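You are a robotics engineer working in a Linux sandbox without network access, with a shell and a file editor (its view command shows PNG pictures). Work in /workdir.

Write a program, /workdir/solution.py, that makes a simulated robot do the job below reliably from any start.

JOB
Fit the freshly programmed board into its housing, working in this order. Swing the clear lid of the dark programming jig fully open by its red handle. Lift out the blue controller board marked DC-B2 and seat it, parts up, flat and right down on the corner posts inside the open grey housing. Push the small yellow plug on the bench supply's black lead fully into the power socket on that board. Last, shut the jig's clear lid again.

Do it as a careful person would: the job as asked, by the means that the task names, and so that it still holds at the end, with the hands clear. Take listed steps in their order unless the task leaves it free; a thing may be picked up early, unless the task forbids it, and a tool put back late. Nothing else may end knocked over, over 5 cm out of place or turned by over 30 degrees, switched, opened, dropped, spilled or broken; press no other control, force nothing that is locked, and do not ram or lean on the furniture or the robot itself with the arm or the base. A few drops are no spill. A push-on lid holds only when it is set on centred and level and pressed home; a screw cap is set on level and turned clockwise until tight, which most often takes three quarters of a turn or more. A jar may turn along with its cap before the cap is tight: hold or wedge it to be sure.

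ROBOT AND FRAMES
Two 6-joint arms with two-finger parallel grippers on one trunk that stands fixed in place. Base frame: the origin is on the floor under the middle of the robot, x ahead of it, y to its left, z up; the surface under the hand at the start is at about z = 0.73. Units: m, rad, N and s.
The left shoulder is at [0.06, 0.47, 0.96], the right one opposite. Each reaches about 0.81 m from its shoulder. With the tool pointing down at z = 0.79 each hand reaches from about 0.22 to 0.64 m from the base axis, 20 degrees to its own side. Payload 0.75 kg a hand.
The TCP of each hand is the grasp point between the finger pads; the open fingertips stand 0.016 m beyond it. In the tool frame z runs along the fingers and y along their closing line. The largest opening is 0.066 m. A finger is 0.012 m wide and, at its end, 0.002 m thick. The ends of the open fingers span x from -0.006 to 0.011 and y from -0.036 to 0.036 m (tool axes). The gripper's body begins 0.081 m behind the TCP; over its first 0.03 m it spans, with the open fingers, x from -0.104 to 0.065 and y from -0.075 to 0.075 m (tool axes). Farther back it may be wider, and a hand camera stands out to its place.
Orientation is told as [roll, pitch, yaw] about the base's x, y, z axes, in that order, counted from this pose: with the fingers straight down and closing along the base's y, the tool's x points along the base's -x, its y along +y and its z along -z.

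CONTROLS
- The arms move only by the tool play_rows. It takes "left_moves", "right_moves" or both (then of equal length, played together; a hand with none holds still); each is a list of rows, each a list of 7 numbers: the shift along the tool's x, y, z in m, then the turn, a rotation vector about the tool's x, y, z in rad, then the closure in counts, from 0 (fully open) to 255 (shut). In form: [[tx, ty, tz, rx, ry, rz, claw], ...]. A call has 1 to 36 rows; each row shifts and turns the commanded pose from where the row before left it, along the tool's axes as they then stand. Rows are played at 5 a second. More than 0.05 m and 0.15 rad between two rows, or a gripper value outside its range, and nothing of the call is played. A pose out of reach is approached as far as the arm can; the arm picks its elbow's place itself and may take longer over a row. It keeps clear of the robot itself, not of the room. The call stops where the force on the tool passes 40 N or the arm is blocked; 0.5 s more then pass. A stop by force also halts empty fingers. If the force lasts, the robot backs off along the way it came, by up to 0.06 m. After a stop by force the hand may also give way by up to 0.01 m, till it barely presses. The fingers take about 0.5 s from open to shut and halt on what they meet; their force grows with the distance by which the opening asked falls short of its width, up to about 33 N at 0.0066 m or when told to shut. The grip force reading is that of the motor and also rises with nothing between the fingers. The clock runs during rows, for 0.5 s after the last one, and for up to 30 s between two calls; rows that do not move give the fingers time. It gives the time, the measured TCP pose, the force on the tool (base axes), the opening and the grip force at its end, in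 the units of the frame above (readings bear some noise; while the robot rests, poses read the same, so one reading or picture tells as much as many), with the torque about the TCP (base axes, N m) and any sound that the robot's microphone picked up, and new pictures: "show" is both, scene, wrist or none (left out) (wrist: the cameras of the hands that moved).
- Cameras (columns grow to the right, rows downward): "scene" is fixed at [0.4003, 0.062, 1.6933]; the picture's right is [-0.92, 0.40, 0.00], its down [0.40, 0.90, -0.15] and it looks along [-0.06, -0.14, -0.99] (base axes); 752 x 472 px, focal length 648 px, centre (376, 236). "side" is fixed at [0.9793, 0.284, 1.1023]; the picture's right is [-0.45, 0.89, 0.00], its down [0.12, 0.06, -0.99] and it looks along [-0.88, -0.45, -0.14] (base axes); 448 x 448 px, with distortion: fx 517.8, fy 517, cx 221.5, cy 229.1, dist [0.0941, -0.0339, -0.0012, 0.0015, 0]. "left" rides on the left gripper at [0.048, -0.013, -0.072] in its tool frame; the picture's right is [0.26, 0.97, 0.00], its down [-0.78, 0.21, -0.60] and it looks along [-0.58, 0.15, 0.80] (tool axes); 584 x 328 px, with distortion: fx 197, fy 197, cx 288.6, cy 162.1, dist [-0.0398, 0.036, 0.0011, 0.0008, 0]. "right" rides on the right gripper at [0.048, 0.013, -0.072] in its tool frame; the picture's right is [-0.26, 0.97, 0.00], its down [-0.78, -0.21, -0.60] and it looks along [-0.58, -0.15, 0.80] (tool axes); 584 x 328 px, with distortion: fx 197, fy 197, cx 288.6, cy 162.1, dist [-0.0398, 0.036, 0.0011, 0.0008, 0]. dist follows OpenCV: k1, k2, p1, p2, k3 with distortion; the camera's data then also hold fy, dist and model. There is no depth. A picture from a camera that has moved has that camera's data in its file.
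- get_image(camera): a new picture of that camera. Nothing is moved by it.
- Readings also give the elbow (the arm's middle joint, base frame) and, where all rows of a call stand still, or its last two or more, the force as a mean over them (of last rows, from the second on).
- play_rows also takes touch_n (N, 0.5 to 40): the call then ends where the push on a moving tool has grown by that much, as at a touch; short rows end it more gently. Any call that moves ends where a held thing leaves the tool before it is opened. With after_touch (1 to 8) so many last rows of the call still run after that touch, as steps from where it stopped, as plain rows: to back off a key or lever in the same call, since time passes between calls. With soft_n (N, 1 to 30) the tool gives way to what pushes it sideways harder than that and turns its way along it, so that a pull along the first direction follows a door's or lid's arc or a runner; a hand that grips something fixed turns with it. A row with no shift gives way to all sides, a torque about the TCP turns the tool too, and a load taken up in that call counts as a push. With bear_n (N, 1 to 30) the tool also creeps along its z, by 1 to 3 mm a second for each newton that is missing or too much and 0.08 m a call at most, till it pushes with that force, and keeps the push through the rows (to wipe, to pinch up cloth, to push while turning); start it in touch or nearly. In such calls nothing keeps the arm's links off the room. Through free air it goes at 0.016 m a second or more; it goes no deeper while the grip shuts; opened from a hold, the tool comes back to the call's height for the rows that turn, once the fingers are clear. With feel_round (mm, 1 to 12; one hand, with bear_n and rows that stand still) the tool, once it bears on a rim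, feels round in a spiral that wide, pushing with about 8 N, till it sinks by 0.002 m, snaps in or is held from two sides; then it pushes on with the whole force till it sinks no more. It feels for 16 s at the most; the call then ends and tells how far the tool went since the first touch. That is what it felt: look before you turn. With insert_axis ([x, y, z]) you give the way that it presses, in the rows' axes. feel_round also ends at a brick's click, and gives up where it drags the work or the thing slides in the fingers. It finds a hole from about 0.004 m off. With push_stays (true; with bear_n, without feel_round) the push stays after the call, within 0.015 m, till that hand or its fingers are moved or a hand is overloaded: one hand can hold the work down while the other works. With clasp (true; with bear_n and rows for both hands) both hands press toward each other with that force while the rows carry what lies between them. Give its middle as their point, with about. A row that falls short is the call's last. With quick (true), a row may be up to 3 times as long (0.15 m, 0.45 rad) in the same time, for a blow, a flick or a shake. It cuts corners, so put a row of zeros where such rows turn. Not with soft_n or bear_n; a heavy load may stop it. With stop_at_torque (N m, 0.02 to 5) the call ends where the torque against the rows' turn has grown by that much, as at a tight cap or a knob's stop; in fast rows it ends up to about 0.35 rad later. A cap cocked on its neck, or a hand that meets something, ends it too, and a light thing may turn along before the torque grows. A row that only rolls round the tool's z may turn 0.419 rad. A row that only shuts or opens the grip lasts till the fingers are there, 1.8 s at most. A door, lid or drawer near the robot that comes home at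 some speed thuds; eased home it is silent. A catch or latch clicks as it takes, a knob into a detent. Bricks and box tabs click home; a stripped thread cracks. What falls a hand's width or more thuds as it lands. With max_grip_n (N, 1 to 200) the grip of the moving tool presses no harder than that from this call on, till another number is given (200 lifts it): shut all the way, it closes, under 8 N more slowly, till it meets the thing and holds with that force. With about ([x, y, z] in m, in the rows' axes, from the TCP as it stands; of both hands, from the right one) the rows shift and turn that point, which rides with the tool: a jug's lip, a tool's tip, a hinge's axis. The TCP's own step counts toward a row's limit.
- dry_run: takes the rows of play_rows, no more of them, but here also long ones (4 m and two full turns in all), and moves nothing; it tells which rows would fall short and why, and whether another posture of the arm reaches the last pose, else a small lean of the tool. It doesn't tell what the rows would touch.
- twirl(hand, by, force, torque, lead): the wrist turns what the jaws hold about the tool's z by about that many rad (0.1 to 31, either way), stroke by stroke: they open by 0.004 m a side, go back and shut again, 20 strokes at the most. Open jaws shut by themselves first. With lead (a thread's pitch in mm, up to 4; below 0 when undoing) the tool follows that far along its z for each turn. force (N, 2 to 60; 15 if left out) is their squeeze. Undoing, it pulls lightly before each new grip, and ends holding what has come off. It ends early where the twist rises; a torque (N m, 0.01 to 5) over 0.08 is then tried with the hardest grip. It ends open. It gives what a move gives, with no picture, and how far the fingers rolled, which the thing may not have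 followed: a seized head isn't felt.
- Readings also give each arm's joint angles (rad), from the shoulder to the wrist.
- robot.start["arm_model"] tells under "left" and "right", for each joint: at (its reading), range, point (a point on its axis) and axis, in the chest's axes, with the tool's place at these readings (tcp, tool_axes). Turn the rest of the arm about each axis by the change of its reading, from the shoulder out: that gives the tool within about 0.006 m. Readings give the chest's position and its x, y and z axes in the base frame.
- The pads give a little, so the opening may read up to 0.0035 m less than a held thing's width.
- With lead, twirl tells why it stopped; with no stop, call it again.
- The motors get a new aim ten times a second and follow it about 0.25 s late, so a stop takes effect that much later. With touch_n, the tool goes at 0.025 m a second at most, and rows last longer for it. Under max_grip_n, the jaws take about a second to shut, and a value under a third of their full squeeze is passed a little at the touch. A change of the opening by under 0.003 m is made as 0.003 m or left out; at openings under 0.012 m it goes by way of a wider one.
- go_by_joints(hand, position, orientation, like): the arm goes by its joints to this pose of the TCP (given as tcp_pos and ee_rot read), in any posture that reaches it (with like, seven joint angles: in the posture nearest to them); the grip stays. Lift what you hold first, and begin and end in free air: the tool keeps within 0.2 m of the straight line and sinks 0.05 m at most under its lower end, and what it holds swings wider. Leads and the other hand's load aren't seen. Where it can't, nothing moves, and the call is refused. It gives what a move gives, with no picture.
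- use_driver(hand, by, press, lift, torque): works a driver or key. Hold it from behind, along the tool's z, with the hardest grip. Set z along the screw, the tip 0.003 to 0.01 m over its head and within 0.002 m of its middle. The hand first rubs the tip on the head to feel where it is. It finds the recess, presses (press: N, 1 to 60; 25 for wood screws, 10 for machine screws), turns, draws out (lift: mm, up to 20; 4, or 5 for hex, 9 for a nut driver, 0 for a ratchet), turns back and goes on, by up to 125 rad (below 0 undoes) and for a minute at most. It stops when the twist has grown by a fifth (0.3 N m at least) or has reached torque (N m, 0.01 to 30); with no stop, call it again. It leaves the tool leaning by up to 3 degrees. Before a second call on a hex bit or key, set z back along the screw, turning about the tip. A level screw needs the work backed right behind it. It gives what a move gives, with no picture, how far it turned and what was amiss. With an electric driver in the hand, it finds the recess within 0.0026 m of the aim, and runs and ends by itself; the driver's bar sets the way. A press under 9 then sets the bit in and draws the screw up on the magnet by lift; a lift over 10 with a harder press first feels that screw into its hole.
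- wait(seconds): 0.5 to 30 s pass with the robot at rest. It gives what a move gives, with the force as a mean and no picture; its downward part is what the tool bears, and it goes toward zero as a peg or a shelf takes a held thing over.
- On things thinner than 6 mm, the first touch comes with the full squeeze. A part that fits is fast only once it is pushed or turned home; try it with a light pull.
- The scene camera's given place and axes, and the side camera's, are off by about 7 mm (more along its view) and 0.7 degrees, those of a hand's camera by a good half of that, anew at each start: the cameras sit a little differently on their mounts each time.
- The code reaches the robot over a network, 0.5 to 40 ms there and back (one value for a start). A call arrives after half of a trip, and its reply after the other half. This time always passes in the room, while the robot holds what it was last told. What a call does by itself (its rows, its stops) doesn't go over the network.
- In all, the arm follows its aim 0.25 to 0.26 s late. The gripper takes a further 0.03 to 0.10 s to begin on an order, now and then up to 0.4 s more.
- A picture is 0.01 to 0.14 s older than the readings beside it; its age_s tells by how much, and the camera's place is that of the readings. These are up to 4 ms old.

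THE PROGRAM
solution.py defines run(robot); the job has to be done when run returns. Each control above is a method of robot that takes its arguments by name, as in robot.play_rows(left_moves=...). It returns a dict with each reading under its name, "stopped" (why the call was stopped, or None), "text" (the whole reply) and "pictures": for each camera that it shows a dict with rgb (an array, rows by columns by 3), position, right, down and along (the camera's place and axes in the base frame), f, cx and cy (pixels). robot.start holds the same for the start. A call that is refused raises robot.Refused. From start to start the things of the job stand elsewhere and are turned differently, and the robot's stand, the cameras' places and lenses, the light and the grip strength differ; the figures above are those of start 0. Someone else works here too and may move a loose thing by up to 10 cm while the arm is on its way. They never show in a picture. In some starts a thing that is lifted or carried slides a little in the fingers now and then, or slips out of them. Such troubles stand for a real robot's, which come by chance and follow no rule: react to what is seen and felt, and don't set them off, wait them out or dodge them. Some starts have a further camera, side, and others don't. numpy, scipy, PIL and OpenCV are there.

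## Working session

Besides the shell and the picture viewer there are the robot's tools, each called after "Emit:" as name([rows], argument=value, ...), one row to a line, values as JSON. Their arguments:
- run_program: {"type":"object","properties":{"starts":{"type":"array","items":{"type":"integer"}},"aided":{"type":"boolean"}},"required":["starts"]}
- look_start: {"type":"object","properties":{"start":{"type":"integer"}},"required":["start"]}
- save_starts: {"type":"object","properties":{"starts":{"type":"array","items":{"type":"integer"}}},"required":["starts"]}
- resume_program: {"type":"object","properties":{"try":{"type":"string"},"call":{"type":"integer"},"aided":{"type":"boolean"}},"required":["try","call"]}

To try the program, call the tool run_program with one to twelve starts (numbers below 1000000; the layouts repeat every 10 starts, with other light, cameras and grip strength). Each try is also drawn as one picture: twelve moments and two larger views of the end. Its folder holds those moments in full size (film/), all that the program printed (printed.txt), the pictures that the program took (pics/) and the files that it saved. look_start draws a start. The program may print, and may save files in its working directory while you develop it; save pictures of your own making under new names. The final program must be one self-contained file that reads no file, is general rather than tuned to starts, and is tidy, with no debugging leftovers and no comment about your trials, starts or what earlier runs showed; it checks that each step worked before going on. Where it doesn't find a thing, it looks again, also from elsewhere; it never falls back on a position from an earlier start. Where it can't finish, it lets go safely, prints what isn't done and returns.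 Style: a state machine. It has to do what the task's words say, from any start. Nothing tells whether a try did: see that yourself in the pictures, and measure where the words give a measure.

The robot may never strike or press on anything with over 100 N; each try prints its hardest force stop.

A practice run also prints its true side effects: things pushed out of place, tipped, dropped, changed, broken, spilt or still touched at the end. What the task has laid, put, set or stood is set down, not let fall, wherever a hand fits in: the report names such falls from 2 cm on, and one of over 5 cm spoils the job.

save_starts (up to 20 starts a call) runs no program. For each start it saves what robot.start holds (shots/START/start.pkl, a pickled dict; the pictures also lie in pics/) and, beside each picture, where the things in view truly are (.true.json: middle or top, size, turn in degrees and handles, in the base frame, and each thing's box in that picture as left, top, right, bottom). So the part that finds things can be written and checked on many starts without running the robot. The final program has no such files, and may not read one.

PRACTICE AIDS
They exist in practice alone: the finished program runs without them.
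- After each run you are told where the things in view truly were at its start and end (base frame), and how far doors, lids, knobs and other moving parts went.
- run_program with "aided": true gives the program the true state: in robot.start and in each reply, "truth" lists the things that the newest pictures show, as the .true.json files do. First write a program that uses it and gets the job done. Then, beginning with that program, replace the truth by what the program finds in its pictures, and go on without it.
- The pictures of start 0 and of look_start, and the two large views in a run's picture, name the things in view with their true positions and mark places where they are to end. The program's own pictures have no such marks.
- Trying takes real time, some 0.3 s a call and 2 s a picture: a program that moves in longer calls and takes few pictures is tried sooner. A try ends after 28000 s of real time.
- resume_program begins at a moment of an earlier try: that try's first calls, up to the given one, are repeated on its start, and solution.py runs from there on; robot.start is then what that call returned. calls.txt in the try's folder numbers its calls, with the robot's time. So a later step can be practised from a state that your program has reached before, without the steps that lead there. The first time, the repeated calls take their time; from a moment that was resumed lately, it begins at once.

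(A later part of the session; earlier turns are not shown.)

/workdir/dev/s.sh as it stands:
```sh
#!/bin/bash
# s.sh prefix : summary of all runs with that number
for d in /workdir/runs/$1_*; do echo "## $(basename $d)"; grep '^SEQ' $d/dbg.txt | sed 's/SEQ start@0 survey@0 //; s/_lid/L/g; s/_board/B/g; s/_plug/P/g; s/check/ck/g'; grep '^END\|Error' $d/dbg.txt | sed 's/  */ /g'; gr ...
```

Emit:
run_program(starts=[1,2,3,4,5,6,7,8,9], aided=true)

```text
start 1: the program ran to its end; ended at 332 s after 166 calls; force stops 0; side effects: none; picture: runs/020_start1/film.png
truly, at the start (base frame, m): programming jig lid middle [0.522, 0.072, 0.843], turned to -0.0 degrees (shut 0.0, open 95.0); controller board middle [0.52, 0.074, 0.823], turned -135.0 degrees; controller housing top [0.41, -0.085, 0.741], turned -135.0 degrees; supply lead plug middle [0.443, -0.199, 0.748], turned 125.0 degrees; programming jig power button middle [0.403, 0.074, 0.758], slid to -0.0 (shut 0.0, open 0.002); firmware dial middle [0.431, 0.114, 0.76], turned to 0.0 degrees (shut 0.0, open 90.0); jig test key middle [0.485, 0.157, 0.75], slid to -0.0 (shut 0.0, open 0.002); controller housing middle [0.41, -0.085, 0.746], turned -135.0 degrees; programming jig middle [0.527, 0.067, 0.788], turned -135.0 degrees; housing cover middle [0.156, -0.226, 0.734], turned -135.0 degrees; memory chip middle [0.4, -0.279, 0.734], turned -138.0 degrees; memory chip middle [0.368, -0.31, 0.734], turned -135.0 degrees
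truly, at the end (base frame, m): programming jig lid middle [0.522, 0.074, 0.843], turned to -0.0 degrees (shut 0.0, open 95.0); controller board middle [0.412, -0.085, 0.747], turned -135.0 degrees; controller housing top [0.411, -0.085, 0.741], turned -135.0 degrees; supply lead plug middle [0.435, -0.065, 0.772], turned 124.0 degrees; memory chip middle [0.337, -0.342, 0.734], turned -132.0 degrees; lithium cell middle [0.254, -0.428, 0.739], turned -133.0 degrees; lithium cell middle [0.218, -0.393, 0.739], turned -131.0 degrees; memory chip middle [0.368, -0.31, 0.734], turned -135.0 degrees; lithium cell middle [0.286, -0.46, 0.739], turned -135.0 degrees; memory chip middle [0.4, -0.279, 0.734], turned -138.0 degrees; chip erase key middle [0.483, -0.443, 0.762], slid to -0.0 (shut 0.0, open 0.002); charger start key middle [0.393, -0.533, 0.76], slid to -0.0 (shut 0.0, open 0.002); terminal screwdriver middle [0.444, -0.346, 0.738], turned -140.0 degrees; chip write key middle [0.508, -0.418, 0.762], slid to -0.0 (shut 0.0, open 0.002); charger storage key middle [0.358, -0.569, 0.76], slid to -0.0 (shut 0.0, open 0.002); housing cover middle [0.156, -0.226, 0.734], turned -135.0 degrees
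truly, parts that move: programming jig lid turns from 0 (shut) to 95 (open) degrees: -0 at the start, -0 to 95 on the way, -0 at the end; programming jig power button slides from 0 (shut) to 2 (open) mm: -0 at the start, -0 to -0 on the way, -0 at the end; firmware dial turns from 0 (shut) to 90 (open) degrees: 0 at the start, 0 to 0 on the way, 0 at the end; jig test key slides from 0 (shut) to 2 (open) mm: -0 at the start, -0 to -0 on the way, -0 at the end; chip erase key slides from 0 (shut) to 2 (open) mm: -0 at the start, -0 to -0 on the way, -0 at the end; charger start key slides from 0 (shut) to 2 (open) mm: -0 at the start, -0 to -0 on the way, -0 at the end; chip write key slides from 0 (shut) to 2 (open) mm: -0 at the start, -0 to -0 on the way, -0 at the end; charger storage key slides from 0 (shut) to 2 (open) mm: -0 at the start, -0 to -0 on the way, -0 at the end

start 2: the program ran to its end; ended at 473 s after 240 calls; force stops 1, the hardest at 40 N; side effects: none; picture: runs/020_start2/film.png
truly, at the start (base frame, m): programming jig lid middle [0.522, 0.072, 0.843], turned to -0.0 degrees (shut 0.0, open 95.0); controller board middle [0.52, 0.074, 0.823], turned -135.0 degrees; controller housing top [0.41, -0.085, 0.741], turned -135.0 degrees; supply lead plug middle [0.542, -0.17, 0.748], turned -1.0 degrees; programming jig power button middle [0.403, 0.074, 0.758], slid to -0.0 (shut 0.0, open 0.002); firmware dial middle [0.431, 0.114, 0.76], turned to 0.0 degrees (shut 0.0, open 90.0); jig test key middle [0.485, 0.157, 0.75], slid to -0.0 (shut 0.0, open 0.002); programming jig middle [0.527, 0.067, 0.788], turned -135.0 degrees; controller housing middle [0.41, -0.085, 0.746], turned -135.0 degrees; jig program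 key middle [0.512, 0.183, 0.75], slid to -0.0 (shut 0.0, open 0.002); housing cover middle [0.156, -0.226, 0.734], turned -135.0 degrees; memory chip middle [0.4, -0.279, 0.734], turned -138.0 degrees
truly, at the end (base frame, m): programming jig lid middle [0.52, 0.072, 0.843], turned to -0.0 degrees (shut 0.0, open 95.0); controller board middle [0.412, -0.082, 0.747], turned -135.0 degrees; controller housing top [0.412, -0.083, 0.741], turned -136.0 degrees; supply lead plug middle [0.434, -0.062, 0.772], turned -49.0 degrees; memory chip middle [0.337, -0.342, 0.734], turned -132.0 degrees; memory chip middle [0.368, -0.31, 0.734], turned -135.0 degrees; lithium cell middle [0.254, -0.428, 0.739], turned -133.0 degrees; lithium cell middle [0.218, -0.393, 0.739], turned -131.0 degrees; lithium cell middle [0.286, -0.46, 0.739], turned -135.0 degrees; memory chip middle [0.4, -0.279, 0.734], turned -138.0 degrees; chip erase key middle [0.483, -0.443, 0.762], slid to -0.0 (shut 0.0, open 0.002); charger start key middle [0.393, -0.533, 0.76], slid to -0.0 (shut 0.0, open 0.002); terminal screwdriver middle [0.444, -0.346, 0.738], turned -140.0 degrees; chip write key middle [0.508, -0.418, 0.762], slid to -0.0 (shut 0.0, open 0.002); charger storage key middle [0.358, -0.569, 0.76], slid to -0.0 (shut 0.0, open 0.002); chip socket lever middle [0.546, -0.512, 0.814], turned to 85.0 degrees (shut 0.0, open 85.0)
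truly, parts that move: programming jig lid turns from 0 (shut) to 95 (open) degrees: -0 at the start, -0 to 95 on the way, -0 at the end; programming jig power button slides from 0 (shut) to 2 (open) mm: -0 at the start, -0 to -0 on the way, -0 at the end; firmware dial turns from 0 (shut) to 90 (open) degrees: 0 at the start, 0 to 0 on the way, 0 at the end; jig test key slides from 0 (shut) to 2 (open) mm: -0 at the start, -0 to -0 on the way, -0 at the end; jig program key slides from 0 (shut) to 2 (open) mm: -0 at the start, -0 to -0 on the way, -0 at the end; chip erase key slides from 0 (shut) to 2 (open) mm: -0 at the start, -0 to -0 on the way, -0 at the end; charger start key slides from 0 (shut) to 2 (open) mm: -0 at the start, -0 to -0 on the way, -0 at the end; chip write key slides from 0 (shut) to 2 (open) mm: -0 at the start, -0 to -0 on the way, -0 at the end

start 3: the program ran to its end; ended at 397 s after 190 calls; force stops 0; side effects: none; picture: runs/020_start3/film.png
truly, at the start (base frame, m): programming jig lid middle [0.452, 0.001, 0.843], turned to -0.0 degrees (shut 0.0, open 95.0); controller board middle [0.449, 0.004, 0.823], turned -135.0 degrees; controller housing top [0.339, -0.156, 0.741], turned -135.0 degrees; supply lead plug middle [0.44, -0.271, 0.748], turned -122.0 degrees; firmware dial middle [0.36, 0.043, 0.76], turned to 0.0 degrees (shut 0.0, open 90.0); programming jig power button middle [0.332, 0.003, 0.758], slid to -0.0 (shut 0.0, open 0.002); jig test key middle [0.415, 0.086, 0.75], slid to -0.0 (shut 0.0, open 0.002); programming jig middle [0.456, -0.004, 0.788], turned -135.0 degrees; jig program key middle [0.442, 0.113, 0.75], slid to -0.0 (shut 0.0, open 0.002); controller housing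 middle [0.339, -0.156, 0.746], turned -135.0 degrees; memory chip middle [0.33, -0.349, 0.734], turned -138.0 degrees; memory chip middle [0.298, -0.381, 0.734], turned -135.0 degrees
truly, at the end (base frame, m): programming jig lid middle [0.509, -0.058, 0.918], turned to 94.4 degrees (shut 0.0, open 95.0); controller board middle [0.343, -0.155, 0.747], turned -135.0 degrees; controller housing top [0.34, -0.155, 0.741], turned -135.0 degrees; supply lead plug middle [0.44, -0.271, 0.748], turned -122.0 degrees; memory chip middle [0.298, -0.381, 0.734], turned -135.0 degrees; memory chip middle [0.33, -0.349, 0.734], turned -138.0 degrees; memory chip middle [0.266, -0.413, 0.734], turned -132.0 degrees; terminal screwdriver middle [0.373, -0.416, 0.738], turned -140.0 degrees; chip write key middle [0.438, -0.489, 0.762], slid to -0.0 (shut 0.0, open 0.002); chip erase key middle [0.412, -0.514, 0.762], slid to -0.0 (shut 0.0, open 0.002); chip socket lever middle [0.475, -0.583, 0.814], turned to 85.0 degrees (shut 0.0, open 85.0); lithium cell middle [0.183, -0.499, 0.739], turned -133.0 degrees; lithium cell middle [0.215, -0.531, 0.739], turned -135.0 degrees; charger start key middle [0.322, -0.604, 0.76], slid to -0.0 (shut 0.0, open 0.002); chip programmer middle [0.46, -0.551, 0.75], turned -135.0 degrees; controller housing middle [0.34, -0.155, 0.746], turned -135.0 degrees
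truly, parts that move: programming jig lid turns from 0 (shut) to 95 (open) degrees: -0 at the start, -0 to 95 on the way, 94.4 at the end; firmware dial turns from 0 (shut) to 90 (open) degrees: 0 at the start, 0 to 0 on the way, 0 at the end; programming jig power button slides from 0 (shut) to 2 (open) mm: -0 at the start, -0 to -0 on the way, -0 at the end; jig test key slides from 0 (shut) to 2 (open) mm: -0 at the start, -0 to -0 on the way, -0 at the end; jig program key slides from 0 (shut) to 2 (open) mm: -0 at the start, -0 to -0 on the way, -0 at the end; chip write key slides from 0 (shut) to 2 (open) mm: -0 at the start, -0 to -0 on the way, -0 at the end; chip erase key slides from 0 (shut) to 2 (open) mm: -0 at the start, -0 to -0 on the way, -0 at the end; chip socket lever turns from 0 (shut) to 85 (open) degrees: 85 at the start, 85 to 85 on the way, 85 at the end
Not done: plug the supply lead in; shut the jig's lid

start 4: the program ran to its end; ended at 376 s after 189 calls; force stops 1, the hardest at 40 N; side effects: none; picture: runs/020_start4/film.png
truly, at the start (base frame, m): programming jig lid middle [0.487, 0.036, 0.843], turned to -0.0 degrees (shut 0.0, open 95.0); controller board middle [0.484, 0.039, 0.823], turned -135.0 degrees; controller housing top [0.375, -0.12, 0.741], turned -135.0 degrees; supply lead plug middle [0.433, -0.291, 0.748], turned -3.0 degrees; programming jig power button middle [0.367, 0.038, 0.758], slid to -0.0 (shut 0.0, open 0.002); jig spring pins middle [0.484, 0.039, 0.813], slid to 0.0012 (shut 0.0, open 0.001); firmware dial middle [0.396, 0.078, 0.76], turned to 0.0 degrees (shut 0.0, open 90.0); controller housing middle [0.375, -0.12, 0.746], turned -135.0 degrees; jig test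 key middle [0.45, 0.121, 0.75], slid to -0.0 (shut 0.0, open 0.002); programming jig middle [0.491, 0.032, 0.788], turned -135.0 degrees; memory chip middle [0.365, -0.314, 0.734], turned -138.0 degrees; memory chip middle [0.333, -0.346, 0.734], turned -135.0 degrees; memory chip middle [0.301, -0.378, 0.734], turned -132.0 degrees; housing cover middle [0.12, -0.262, 0.734], turned -135.0 degrees; programming jig plug middle [0.558, -0.163, 0.751], turned -135.0 degrees; terminal screwdriver middle [0.409, -0.381, 0.738], turned -140.0 degrees
truly, at the end (base frame, m): programming jig lid middle [0.489, 0.038, 0.843], turned to -0.0 degrees (shut 0.0, open 95.0); controller board middle [0.373, -0.119, 0.747], turned -135.0 degrees; controller housing top [0.373, -0.12, 0.741], turned -134.0 degrees; supply lead plug middle [0.396, -0.099, 0.772], turned -10.0 degrees; memory chip middle [0.333, -0.346, 0.734], turned -135.0 degrees; memory chip middle [0.301, -0.378, 0.734], turned -132.0 degrees; memory chip middle [0.365, -0.314, 0.734], turned -138.0 degrees; terminal screwdriver middle [0.409, -0.381, 0.738], turned -140.0 degrees; chip erase key middle [0.448, -0.479, 0.762], slid to -0.0 (shut 0.0, open 0.002); lithium cell middle [0.218, -0.464, 0.739], turned -133.0 degrees; chip write key middle [0.473, -0.453, 0.762], slid to -0.0 (shut 0.0, open 0.002); lithium cell middle [0.183, -0.428, 0.739], turned -131.0 degrees; lithium cell middle [0.25, -0.496, 0.739], turned -135.0 degrees; chip socket lever middle [0.51, -0.547, 0.814], turned to 85.0 degrees (shut 0.0, open 85.0); charger start key middle [0.358, -0.569, 0.76], slid to -0.0 (shut 0.0, open 0.002); chip socket jaw middle [0.502, -0.516, 0.77], slid to 0.0034 (shut 0.0, open 0.003)
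truly, parts that move: programming jig lid turns from 0 (shut) to 95 (open) degrees: -0 at the start, -0 to 95 on the way, -0 at the end; programming jig power button slides from 0 (shut) to 2 (open) mm: -0 at the start, -0 to -0 on the way, -0 at the end; jig spring pins slides from 0 (shut) to 1 (open) mm: 1.2 at the start, -0 to 1.2 on the way, -0 at the end; firmware dial turns from 0 (shut) to 90 (open) degrees: 0 at the start, 0 to 0 on the way, 0 at the end; jig test key slides from 0 (shut) to 2 (open) mm: -0 at the start, -0 to -0 on the way, -0 at the end; chip erase key slides from 0 (shut) to 2 (open) mm: -0 at the start, -0 to -0 on the way, -0 at the end; chip write key slides from 0 (shut) to 2 (open) mm: -0 at the start, -0 to -0 on the way, -0 at the end; charger start key slides from 0 (shut) to 2 (open) mm: -0 at the start, -0 to -0 on the way, -0 at the end

start 5: the program ran to its end; ended at 451 s after 227 calls; force stops 1, the hardest at 40 N; side effects: none; picture: runs/020_start5/film.png
truly, at the start (base frame, m): programming jig lid middle [0.522, 0.072, 0.843], turned to -0.0 degrees (shut 0.0, open 95.0); controller board middle [0.52, 0.074, 0.823], turned -135.0 degrees; controller housing top [0.41, -0.085, 0.741], turned -135.0 degrees; supply lead plug middle [0.624, -0.174, 0.748], turned 128.0 degrees; firmware dial middle [0.431, 0.114, 0.76], turned to 0.0 degrees (shut 0.0, open 90.0); programming jig power button middle [0.403, 0.074, 0.758], slid to -0.0 (shut 0.0, open 0.002); controller housing middle [0.41, -0.085, 0.746], turned -135.0 degrees; jig test key middle [0.485, 0.157, 0.75], slid to -0.0 (shut 0.0, open 0.002); programming jig middle [0.527, 0.067, 0.788], turned -135.0 degrees; jig program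 key middle [0.512, 0.184, 0.75], slid to -0.0 (shut 0.0, open 0.002); housing cover middle [0.156, -0.226, 0.734], turned -135.0 degrees; memory chip middle [0.4, -0.279, 0.734], turned -138.0 degrees; memory chip middle [0.368, -0.31, 0.734], turned -135.0 degrees; memory chip middle [0.337, -0.342, 0.734], turned -132.0 degrees
truly, at the end (base frame, m): programming jig lid middle [0.522, 0.075, 0.843], turned to -0.0 degrees (shut 0.0, open 95.0); controller board middle [0.407, -0.081, 0.749], turned -133.0 degrees; controller housing top [0.409, -0.083, 0.741], turned -134.0 degrees; supply lead plug middle [0.43, -0.061, 0.774], turned 75.0 degrees; memory chip middle [0.337, -0.342, 0.734], turned -132.0 degrees; lithium cell middle [0.254, -0.428, 0.739], turned -133.0 degrees; lithium cell middle [0.219, -0.393, 0.739], turned -131.0 degrees; lithium cell middle [0.286, -0.46, 0.739], turned -135.0 degrees; memory chip middle [0.368, -0.31, 0.734], turned -135.0 degrees; memory chip middle [0.4, -0.279, 0.734], turned -138.0 degrees; charger start key middle [0.393, -0.533, 0.76], slid to -0.0 (shut 0.0, open 0.002); chip erase key middle [0.483, -0.443, 0.762], slid to -0.0 (shut 0.0, open 0.002); chip write key middle [0.508, -0.418, 0.762], slid to -0.0 (shut 0.0, open 0.002); terminal screwdriver middle [0.444, -0.345, 0.738], turned -140.0 degrees; charger storage key middle [0.358, -0.568, 0.76], slid to -0.0 (shut 0.0, open 0.002); chip socket lever middle [0.546, -0.512, 0.814], turned to 85.0 degrees (shut 0.0, open 85.0)
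truly, parts that move: programming jig lid turns from 0 (shut) to 95 (open) degrees: -0 at the start, -0 to 95 on the way, -0 at the end; firmware dial turns from 0 (shut) to 90 (open) degrees: 0 at the start, 0 to 0 on the way, 0 at the end; programming jig power button slides from 0 (shut) to 2 (open) mm: -0 at the start, -0 to -0 on the way, -0 at the end; jig test key slides from 0 (shut) to 2 (open) mm: -0 at the start, -0 to -0 on the way, -0 at the end; jig program key slides from 0 (shut) to 2 (open) mm: -0 at the start, -0 to -0 on the way, -0 at the end; chip erase key slides from 0 (shut) to 2 (open) mm: -0 at the start, -0 to -0 on the way, -0 at the end; charger start key slides from 0 (shut) to 2 (open) mm: -0 at the start, -0 to -0 on the way, -0 at the end; chip write key slides from 0 (shut) to 2 (open) mm: -0 at the start, -0 to -0 on the way, -0 at the end

start 6: the program ran to its end; ended at 522 s after 261 calls; force stops 1, the hardest at 40 N; side effects: none; picture: runs/020_start6/film.png
truly, at the start (base frame, m): programming jig lid middle [0.558, 0.036, 0.843], turned to -0.0 degrees (shut 0.0, open 95.0); controller board middle [0.555, 0.039, 0.823], turned -135.0 degrees; controller housing top [0.445, -0.12, 0.741], turned -135.0 degrees; supply lead plug middle [0.558, -0.238, 0.748], turned -11.0 degrees; housing cover middle [0.191, -0.262, 0.734], turned -135.0 degrees; controller housing middle [0.445, -0.12, 0.746], turned -135.0 degrees; programming jig power button middle [0.438, 0.038, 0.758], slid to -0.0 (shut 0.0, open 0.002); firmware dial middle [0.466, 0.078, 0.76], turned to 0.0 degrees (shut 0.0, open 90.0); microwave timer dial middle [0.307, 1.136, 0.948], turned to 0.0 degrees (shut 0.0, open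 300.0); memory chip middle [0.436, -0.314, 0.734], turned -138.0 degrees; memory chip middle [0.404, -0.346, 0.734], turned -135.0 degrees
truly, at the end (base frame, m): programming jig lid middle [0.57, 0.029, 0.843], turned to -0.0 degrees (shut 0.0, open 95.0); controller board middle [0.445, -0.121, 0.747], turned -134.0 degrees; controller housing top [0.446, -0.12, 0.741], turned -135.0 degrees; supply lead plug middle [0.467, -0.1, 0.772], turned -17.0 degrees; memory chip middle [0.372, -0.378, 0.734], turned -132.0 degrees; memory chip middle [0.404, -0.346, 0.734], turned -135.0 degrees; lithium cell middle [0.254, -0.428, 0.739], turned -131.0 degrees; lithium cell middle [0.289, -0.464, 0.739], turned -133.0 degrees; memory chip middle [0.436, -0.314, 0.734], turned -138.0 degrees; lithium cell middle [0.321, -0.496, 0.739], turned -135.0 degrees; housing cover middle [0.191, -0.262, 0.734], turned -135.0 degrees; terminal screwdriver middle [0.48, -0.381, 0.738], turned -140.0 degrees; chip erase key middle [0.518, -0.479, 0.762], slid to -0.0 (shut 0.0, open 0.002); chip write key middle [0.544, -0.453, 0.762], slid to -0.0 (shut 0.0, open 0.002); charger start key middle [0.429, -0.569, 0.76], slid to -0.0 (shut 0.0, open 0.002); charger storage key middle [0.393, -0.604, 0.76], slid to -0.0 (shut 0.0, open 0.002)
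truly, parts that move: programming jig lid turns from 0 (shut) to 95 (open) degrees: -0 at the start, -0 to 95 on the way, -0 at the end; programming jig power button slides from 0 (shut) to 2 (open) mm: -0 at the start, -0 to -0 on the way, -0 at the end; firmware dial turns from 0 (shut) to 90 (open) degrees: 0 at the start, 0 to 0 on the way, 0 at the end; microwave timer dial turns from 0 (shut) to 300 (open) degrees: 0 at the start, 0 to 0 on the way, 0 at the end; jig test key slides from 0 (shut) to 2 (open) mm: -0 at the start, -0 to -0 on the way, -0 at the end; jig program key slides from 0 (shut) to 2 (open) mm: -0 at the start, -0 to -0 on the way, -0 at the end; charger start key slides from 0 (shut) to 2 (open) mm: -0 at the start, -0 to -0 on the way, -0 at the end; charger storage key slides from 0 (shut) to 2 (open) mm: -0 at the start, -0 to -0 on the way, -0 at the end

start 7: the program ran to its end; ended at 295 s after 149 calls; force stops 0; side effects: none; picture: runs/020_start7/film.png
truly, at the start (base frame, m): programming jig lid middle [0.522, 0.072, 0.843], turned to -0.0 degrees (shut 0.0, open 95.0); controller board middle [0.52, 0.074, 0.823], turned -135.0 degrees; controller housing top [0.41, -0.085, 0.741], turned -135.0 degrees; supply lead plug middle [0.548, -0.312, 0.748], turned -66.0 degrees; firmware dial middle [0.431, 0.114, 0.76], turned to 0.0 degrees (shut 0.0, open 90.0); programming jig power button middle [0.403, 0.074, 0.758], slid to -0.0 (shut 0.0, open 0.002); jig test key middle [0.485, 0.157, 0.75], slid to -0.0 (shut 0.0, open 0.002); programming jig middle [0.527, 0.067, 0.788], turned -135.0 degrees; jig program key middle [0.512, 0.184, 0.75], slid to -0.0 (shut 0.0, open 0.002); controller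 housing middle [0.41, -0.085, 0.746], turned -135.0 degrees; memory chip middle [0.4, -0.279, 0.734], turned -138.0 degrees; memory chip middle [0.368, -0.31, 0.734], turned -135.0 degrees; memory chip middle [0.337, -0.342, 0.734], turned -132.0 degrees; housing cover middle [0.156, -0.226, 0.734], turned -135.0 degrees; terminal screwdriver middle [0.444, -0.345, 0.738], turned -140.0 degrees; lithium cell middle [0.219, -0.393, 0.739], turned -131.0 degrees
truly, at the end (base frame, m): programming jig lid middle [0.522, 0.074, 0.843], turned to -0.0 degrees (shut 0.0, open 95.0); controller board middle [0.41, -0.084, 0.747], turned -136.0 degrees; controller housing top [0.41, -0.085, 0.741], turned -135.0 degrees; supply lead plug middle [0.433, -0.065, 0.772], turned -77.0 degrees; memory chip middle [0.337, -0.342, 0.734], turned -132.0 degrees; lithium cell middle [0.254, -0.428, 0.739], turned -133.0 degrees; memory chip middle [0.368, -0.31, 0.734], turned -135.0 degrees; lithium cell middle [0.219, -0.393, 0.739], turned -131.0 degrees; lithium cell middle [0.286, -0.46, 0.739], turned -135.0 degrees; memory chip middle [0.4, -0.279, 0.734], turned -138.0 degrees; chip erase key middle [0.483, -0.443, 0.762], slid to -0.0 (shut 0.0, open 0.002); charger start key middle [0.393, -0.533, 0.76], slid to -0.0 (shut 0.0, open 0.002); terminal screwdriver middle [0.444, -0.345, 0.738], turned -140.0 degrees; chip write key middle [0.508, -0.418, 0.762], slid to -0.0 (shut 0.0, open 0.002); charger storage key middle [0.358, -0.568, 0.76], slid to -0.0 (shut 0.0, open 0.002); chip socket lever middle [0.546, -0.512, 0.814], turned to 85.0 degrees (shut 0.0, open 85.0)
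truly, parts that move: programming jig lid turns from 0 (shut) to 95 (open) degrees: -0 at the start, -0 to 95 on the way, -0 at the end; firmware dial turns from 0 (shut) to 90 (open) degrees: 0 at the start, 0 to 0 on the way, 0 at the end; programming jig power button slides from 0 (shut) to 2 (open) mm: -0 at the start, -0 to -0 on the way, -0 at the end; jig test key slides from 0 (shut) to 2 (open) mm: -0 at the start, -0 to -0 on the way, -0 at the end; jig program key slides from 0 (shut) to 2 (open) mm: -0 at the start, -0 to -0 on the way, -0 at the end; chip erase key slides from 0 (shut) to 2 (open) mm: -0 at the start, -0 to -0 on the way, -0 at the end; charger start key slides from 0 (shut) to 2 (open) mm: -0 at the start, -0 to -0 on the way, -0 at the end; chip write key slides from 0 (shut) to 2 (open) mm: -0 at the start, -0 to -0 on the way, -0 at the end

start 8: the program ran to its end; ended at 289 s after 146 calls; force stops 0; side effects: none; picture: runs/020_start8/film.png
truly, at the start (base frame, m): programming jig lid middle [0.487, 0.036, 0.843], turned to -0.0 degrees (shut 0.0, open 95.0); controller board middle [0.484, 0.039, 0.823], turned -135.0 degrees; controller housing top [0.375, -0.12, 0.741], turned -135.0 degrees; supply lead plug middle [0.417, -0.246, 0.748], turned -105.0 degrees; programming jig power button middle [0.367, 0.038, 0.758], slid to -0.0 (shut 0.0, open 0.002); firmware dial middle [0.396, 0.078, 0.76], turned to 0.0 degrees (shut 0.0, open 90.0); controller housing middle [0.375, -0.12, 0.746], turned -135.0 degrees; jig test key middle [0.45, 0.121, 0.75], slid to -0.0 (shut 0.0, open 0.002); programming jig middle [0.491, 0.032, 0.788], turned -135.0 degrees; housing cover middle [0.12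, -0.262, 0.734], turned -135.0 degrees; memory chip middle [0.365, -0.314, 0.734], turned -138.0 degrees; memory chip middle [0.333, -0.346, 0.734], turned -135.0 degrees; programming jig cord middle [0.536, -0.094, 0.745]; programming jig plug middle [0.558, -0.163, 0.751], turned -135.0 degrees; memory chip middle [0.301, -0.378, 0.734], turned -132.0 degrees
truly, at the end (base frame, m): programming jig lid middle [0.487, 0.037, 0.843], turned to -0.0 degrees (shut 0.0, open 95.0); controller board middle [0.377, -0.118, 0.747], turned -136.0 degrees; controller housing top [0.376, -0.12, 0.741], turned -135.0 degrees; supply lead plug middle [0.4, -0.099, 0.772], turned -95.0 degrees; memory chip middle [0.333, -0.346, 0.734], turned -135.0 degrees; memory chip middle [0.301, -0.378, 0.734], turned -132.0 degrees; memory chip middle [0.365, -0.314, 0.734], turned -138.0 degrees; terminal screwdriver middle [0.409, -0.381, 0.738], turned -140.0 degrees; chip erase key middle [0.448, -0.479, 0.762], slid to -0.0 (shut 0.0, open 0.002); lithium cell middle [0.218, -0.464, 0.739], turned -133.0 degrees; chip write key middle [0.473, -0.453, 0.762], slid to -0.0 (shut 0.0, open 0.002); lithium cell middle [0.183, -0.428, 0.739], turned -131.0 degrees; lithium cell middle [0.25, -0.496, 0.739], turned -135.0 degrees; chip socket lever middle [0.51, -0.547, 0.814], turned to 85.0 degrees (shut 0.0, open 85.0); charger start key middle [0.358, -0.569, 0.76], slid to -0.0 (shut 0.0, open 0.002); housing cover middle [0.12, -0.262, 0.734], turned -135.0 degrees
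truly, parts that move: programming jig lid turns from 0 (shut) to 95 (open) degrees: -0 at the start, -0 to 95 on the way, -0 at the end; programming jig power button slides from 0 (shut) to 2 (open) mm: -0 at the start, -0 to -0 on the way, -0 at the end; firmware dial turns from 0 (shut) to 90 (open) degrees: 0 at the start, 0 to 0 on the way, 0 at the end; jig test key slides from 0 (shut) to 2 (open) mm: -0 at the start, -0 to -0 on the way, -0 at the end; chip erase key slides from 0 (shut) to 2 (open) mm: -0 at the start, -0 to -0 on the way, -0 at the end; chip write key slides from 0 (shut) to 2 (open) mm: -0 at the start, -0 to -0 on the way, -0 at the end; charger start key slides from 0 (shut) to 2 (open) mm: -0 at the start, -0 to -0 on the way, -0 at the end; charger storage key slides from 0 (shut) to 2 (open) mm: -0 at the start, -0 to -0 on the way, -0 at the end

start 9: the program ran to its end; ended at 296 s after 148 calls; force stops 0; side effects: none; picture: runs/020_start9/film.png
truly, at the start (base frame, m): programming jig lid middle [0.522, 0.072, 0.843], turned to -0.0 degrees (shut 0.0, open 95.0); controller board middle [0.52, 0.074, 0.823], turned -135.0 degrees; controller housing top [0.41, -0.085, 0.741], turned -135.0 degrees; supply lead plug middle [0.412, -0.236, 0.748], turned -61.0 degrees; programming jig power button middle [0.403, 0.074, 0.758], slid to -0.0 (shut 0.0, open 0.002); firmware dial middle [0.431, 0.114, 0.76], turned to 0.0 degrees (shut 0.0, open 90.0); jig spring pins middle [0.52, 0.074, 0.813], slid to 0.0012 (shut 0.0, open 0.001); controller housing middle [0.41, -0.085, 0.746], turned -135.0 degrees; housing cover middle [0.156, -0.226, 0.734], turned -135.0 degrees; jig test key middle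 [0.485, 0.157, 0.75], slid to -0.0 (shut 0.0, open 0.002); programming jig middle [0.527, 0.067, 0.788], turned -135.0 degrees; jig program key middle [0.512, 0.184, 0.75], slid to -0.0 (shut 0.0, open 0.002); memory chip middle [0.4, -0.279, 0.734], turned -138.0 degrees; memory chip middle [0.368, -0.31, 0.734], turned -135.0 degrees; memory chip middle [0.337, -0.342, 0.734], turned -132.0 degrees
truly, at the end (base frame, m): programming jig lid middle [0.521, 0.072, 0.843], turned to -0.0 degrees (shut 0.0, open 95.0); controller board middle [0.412, -0.082, 0.747], turned -135.0 degrees; controller housing top [0.411, -0.084, 0.741], turned -135.0 degrees; supply lead plug middle [0.435, -0.062, 0.772], turned -28.0 degrees; memory chip middle [0.337, -0.342, 0.734], turned -132.0 degrees; memory chip middle [0.368, -0.31, 0.734], turned -135.0 degrees; lithium cell middle [0.254, -0.428, 0.739], turned -133.0 degrees; lithium cell middle [0.219, -0.393, 0.739], turned -131.0 degrees; memory chip middle [0.4, -0.279, 0.734], turned -138.0 degrees; lithium cell middle [0.286, -0.46, 0.739], turned -135.0 degrees; chip erase key middle [0.483, -0.443, 0.762], slid to -0.0 (shut 0.0, open 0.002); terminal screwdriver middle [0.444, -0.345, 0.738], turned -140.0 degrees; chip write key middle [0.508, -0.418, 0.762], slid to -0.0 (shut 0.0, open 0.002); charger start key middle [0.393, -0.533, 0.76], slid to -0.0 (shut 0.0, open 0.002); chip socket lever middle [0.546, -0.512, 0.814], turned to 85.0 degrees (shut 0.0, open 85.0); charger storage key middle [0.358, -0.568, 0.76], slid to -0.0 (shut 0.0, open 0.002)
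truly, parts that move: programming jig lid turns from 0 (shut) to 95 (open) degrees: -0 at the start, -0 to 95 on the way, -0 at the end; programming jig power button slides from 0 (shut) to 2 (open) mm: -0 at the start, -0 to -0 on the way, -0 at the end; firmware dial turns from 0 (shut) to 90 (open) degrees: 0 at the start, 0 to 0 on the way, 0 at the end; jig spring pins slides from 0 (shut) to 1 (open) mm: 1.2 at the start, -0 to 1.2 on the way, -0 at the end; jig test key slides from 0 (shut) to 2 (open) mm: -0 at the start, -0 to -0 on the way, -0 at the end; jig program key slides from 0 (shut) to 2 (open) mm: -0 at the start, -0 to -0 on the way, -0 at the end; chip erase key slides from 0 (shut) to 2 (open) mm: -0 at the start, -0 to -0 on the way, -0 at the end; charger start key slides from 0 (shut) to 2 (open) mm: -0 at the start, -0 to -0 on the way, -0 at the end
```

```bash
cd /workdir && dev/s.sh 020
```

```text
## 020_start1
openL@4 ck_open@39 takeB@45 seatB@59 ckB@84 findP@89 takeP@91 aimP@107 pushP@129 ckP@137 shutL@139 ck_shut@162 finish@165
END board [-0.7 0.7 1. ] t 0 plug [ 0.4 -0.1 25. ] t 0 done 4 746s
133 'snap';159 'click';

## 020_start2
openL@4 ck_open@41 takeB@47 seatB@65 ckB@89 takeB@94 seatB@112 ckB@136 findP@141 takeP@143 aimP@161 pushP@180 aimP@192 pushP@205 ckP@211 shutL@213 ck_shut@236 finish@239
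END board [-0.7 -0.7 1. ] t 0 plug [-0.3 0.6 25. ] t 0 done 4 1060s
35 (right hand): 40 N ;207 'snap';233 'click';

## 020_start3
openL@4 ck_open@39 takeB@45 seatB@58 ckB@82 findP@87 takeP@89 findP@98 takeP@101 findP@110 takeP@113 findP@122 takeP@125 findP@134 takeP@137 findP@146 takeP@149 findP@158 takeP@161 findP@170 takeP@173 give_up@182 finish@185
END board [-2.1 2.1 1. ] t 0 plug [ -43.4 -148.6 1. ] t 0 done 2 700s

## 020_start4
openL@4 ck_open@45 takeB@51 seatB@73 seatB@76 findB@79 takeB@84 seatB@95 ckB@120 findP@125 takeP@127 aimP@142 pushP@154 ckP@159 shutL@161 ck_shut@185 finish@188
END board [-0.7 -0.7 1. ] t 0 plug [ 0.4 -0.1 25. ] t 0 done 4 824s
9 (left hand): 40 N ;76 (left hand): the held thing left the tool;155 'snap';182 'click';

## 020_start5
openL@4 ck_open@39 takeB@45 seatB@58 refind_housing@66 seatB@69 refind_housing@77 seatB@80 refind_housing@85 seatB@88 ckB@111 findP@116 takeP@118 aimP@135 pushP@161 aimP@174 pushP@193 ckP@199 shutL@201 ck_shut@223 finish@226
END board [-0. -2.8 3. ] t 5 plug [ 0.3 -1.2 25. ] t 5 done 4 1108s
172 (right hand): 40 N ;195 'snap';219 'click';

## 020_start6
openL@4 ck_open@43 takeB@49 seatB@65 ckB@101 takeB@106 seatB@122 ckB@146 takeB@151 seatB@163 ckB@185 findP@190 takeP@192 aimP@212 pushP@225 ckP@231 shutL@233 ck_shut@257 finish@260
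END board [1.4 0. 1. ] t 0 plug [ 0.4 0.8 25. ] t 0 done 4 1111s
35 (right hand): 40 N ;227 'snap';254 'click';

## 020_start7
openL@4 ck_open@39 takeB@45 seatB@57 ckB@81 findP@86 takeP@88 aimP@106 pushP@117 ckP@122 shutL@124 ck_shut@145 finish@148
END board [-0.7 -0.7 1. ] t 0 plug [-0.3 -0.3 25. ] t 0 done 4 624s
118 'snap';141 'click';

## 020_start8
openL@4 ck_open@38 takeB@44 seatB@55 ckB@77 findP@82 takeP@84 aimP@99 pushP@111 ckP@117 shutL@119 ck_shut@142 finish@145
END board [-2.1 -0.7 1. ] t 0 plug [-0.3 -0.3 25. ] t 0 done 4 649s
113 'snap';139 'click';

## 020_start9
openL@4 ck_open@39 takeB@45 seatB@58 ckB@80 findP@85 takeP@87 aimP@104 pushP@113 ckP@119 shutL@121 ck_shut@144 finish@147
END board [-2.1 -0.7 1. ] t 0 plug [ 0.4 -0.1 25. ] t 0 done 4 611s
115 'snap';141 'click';
```

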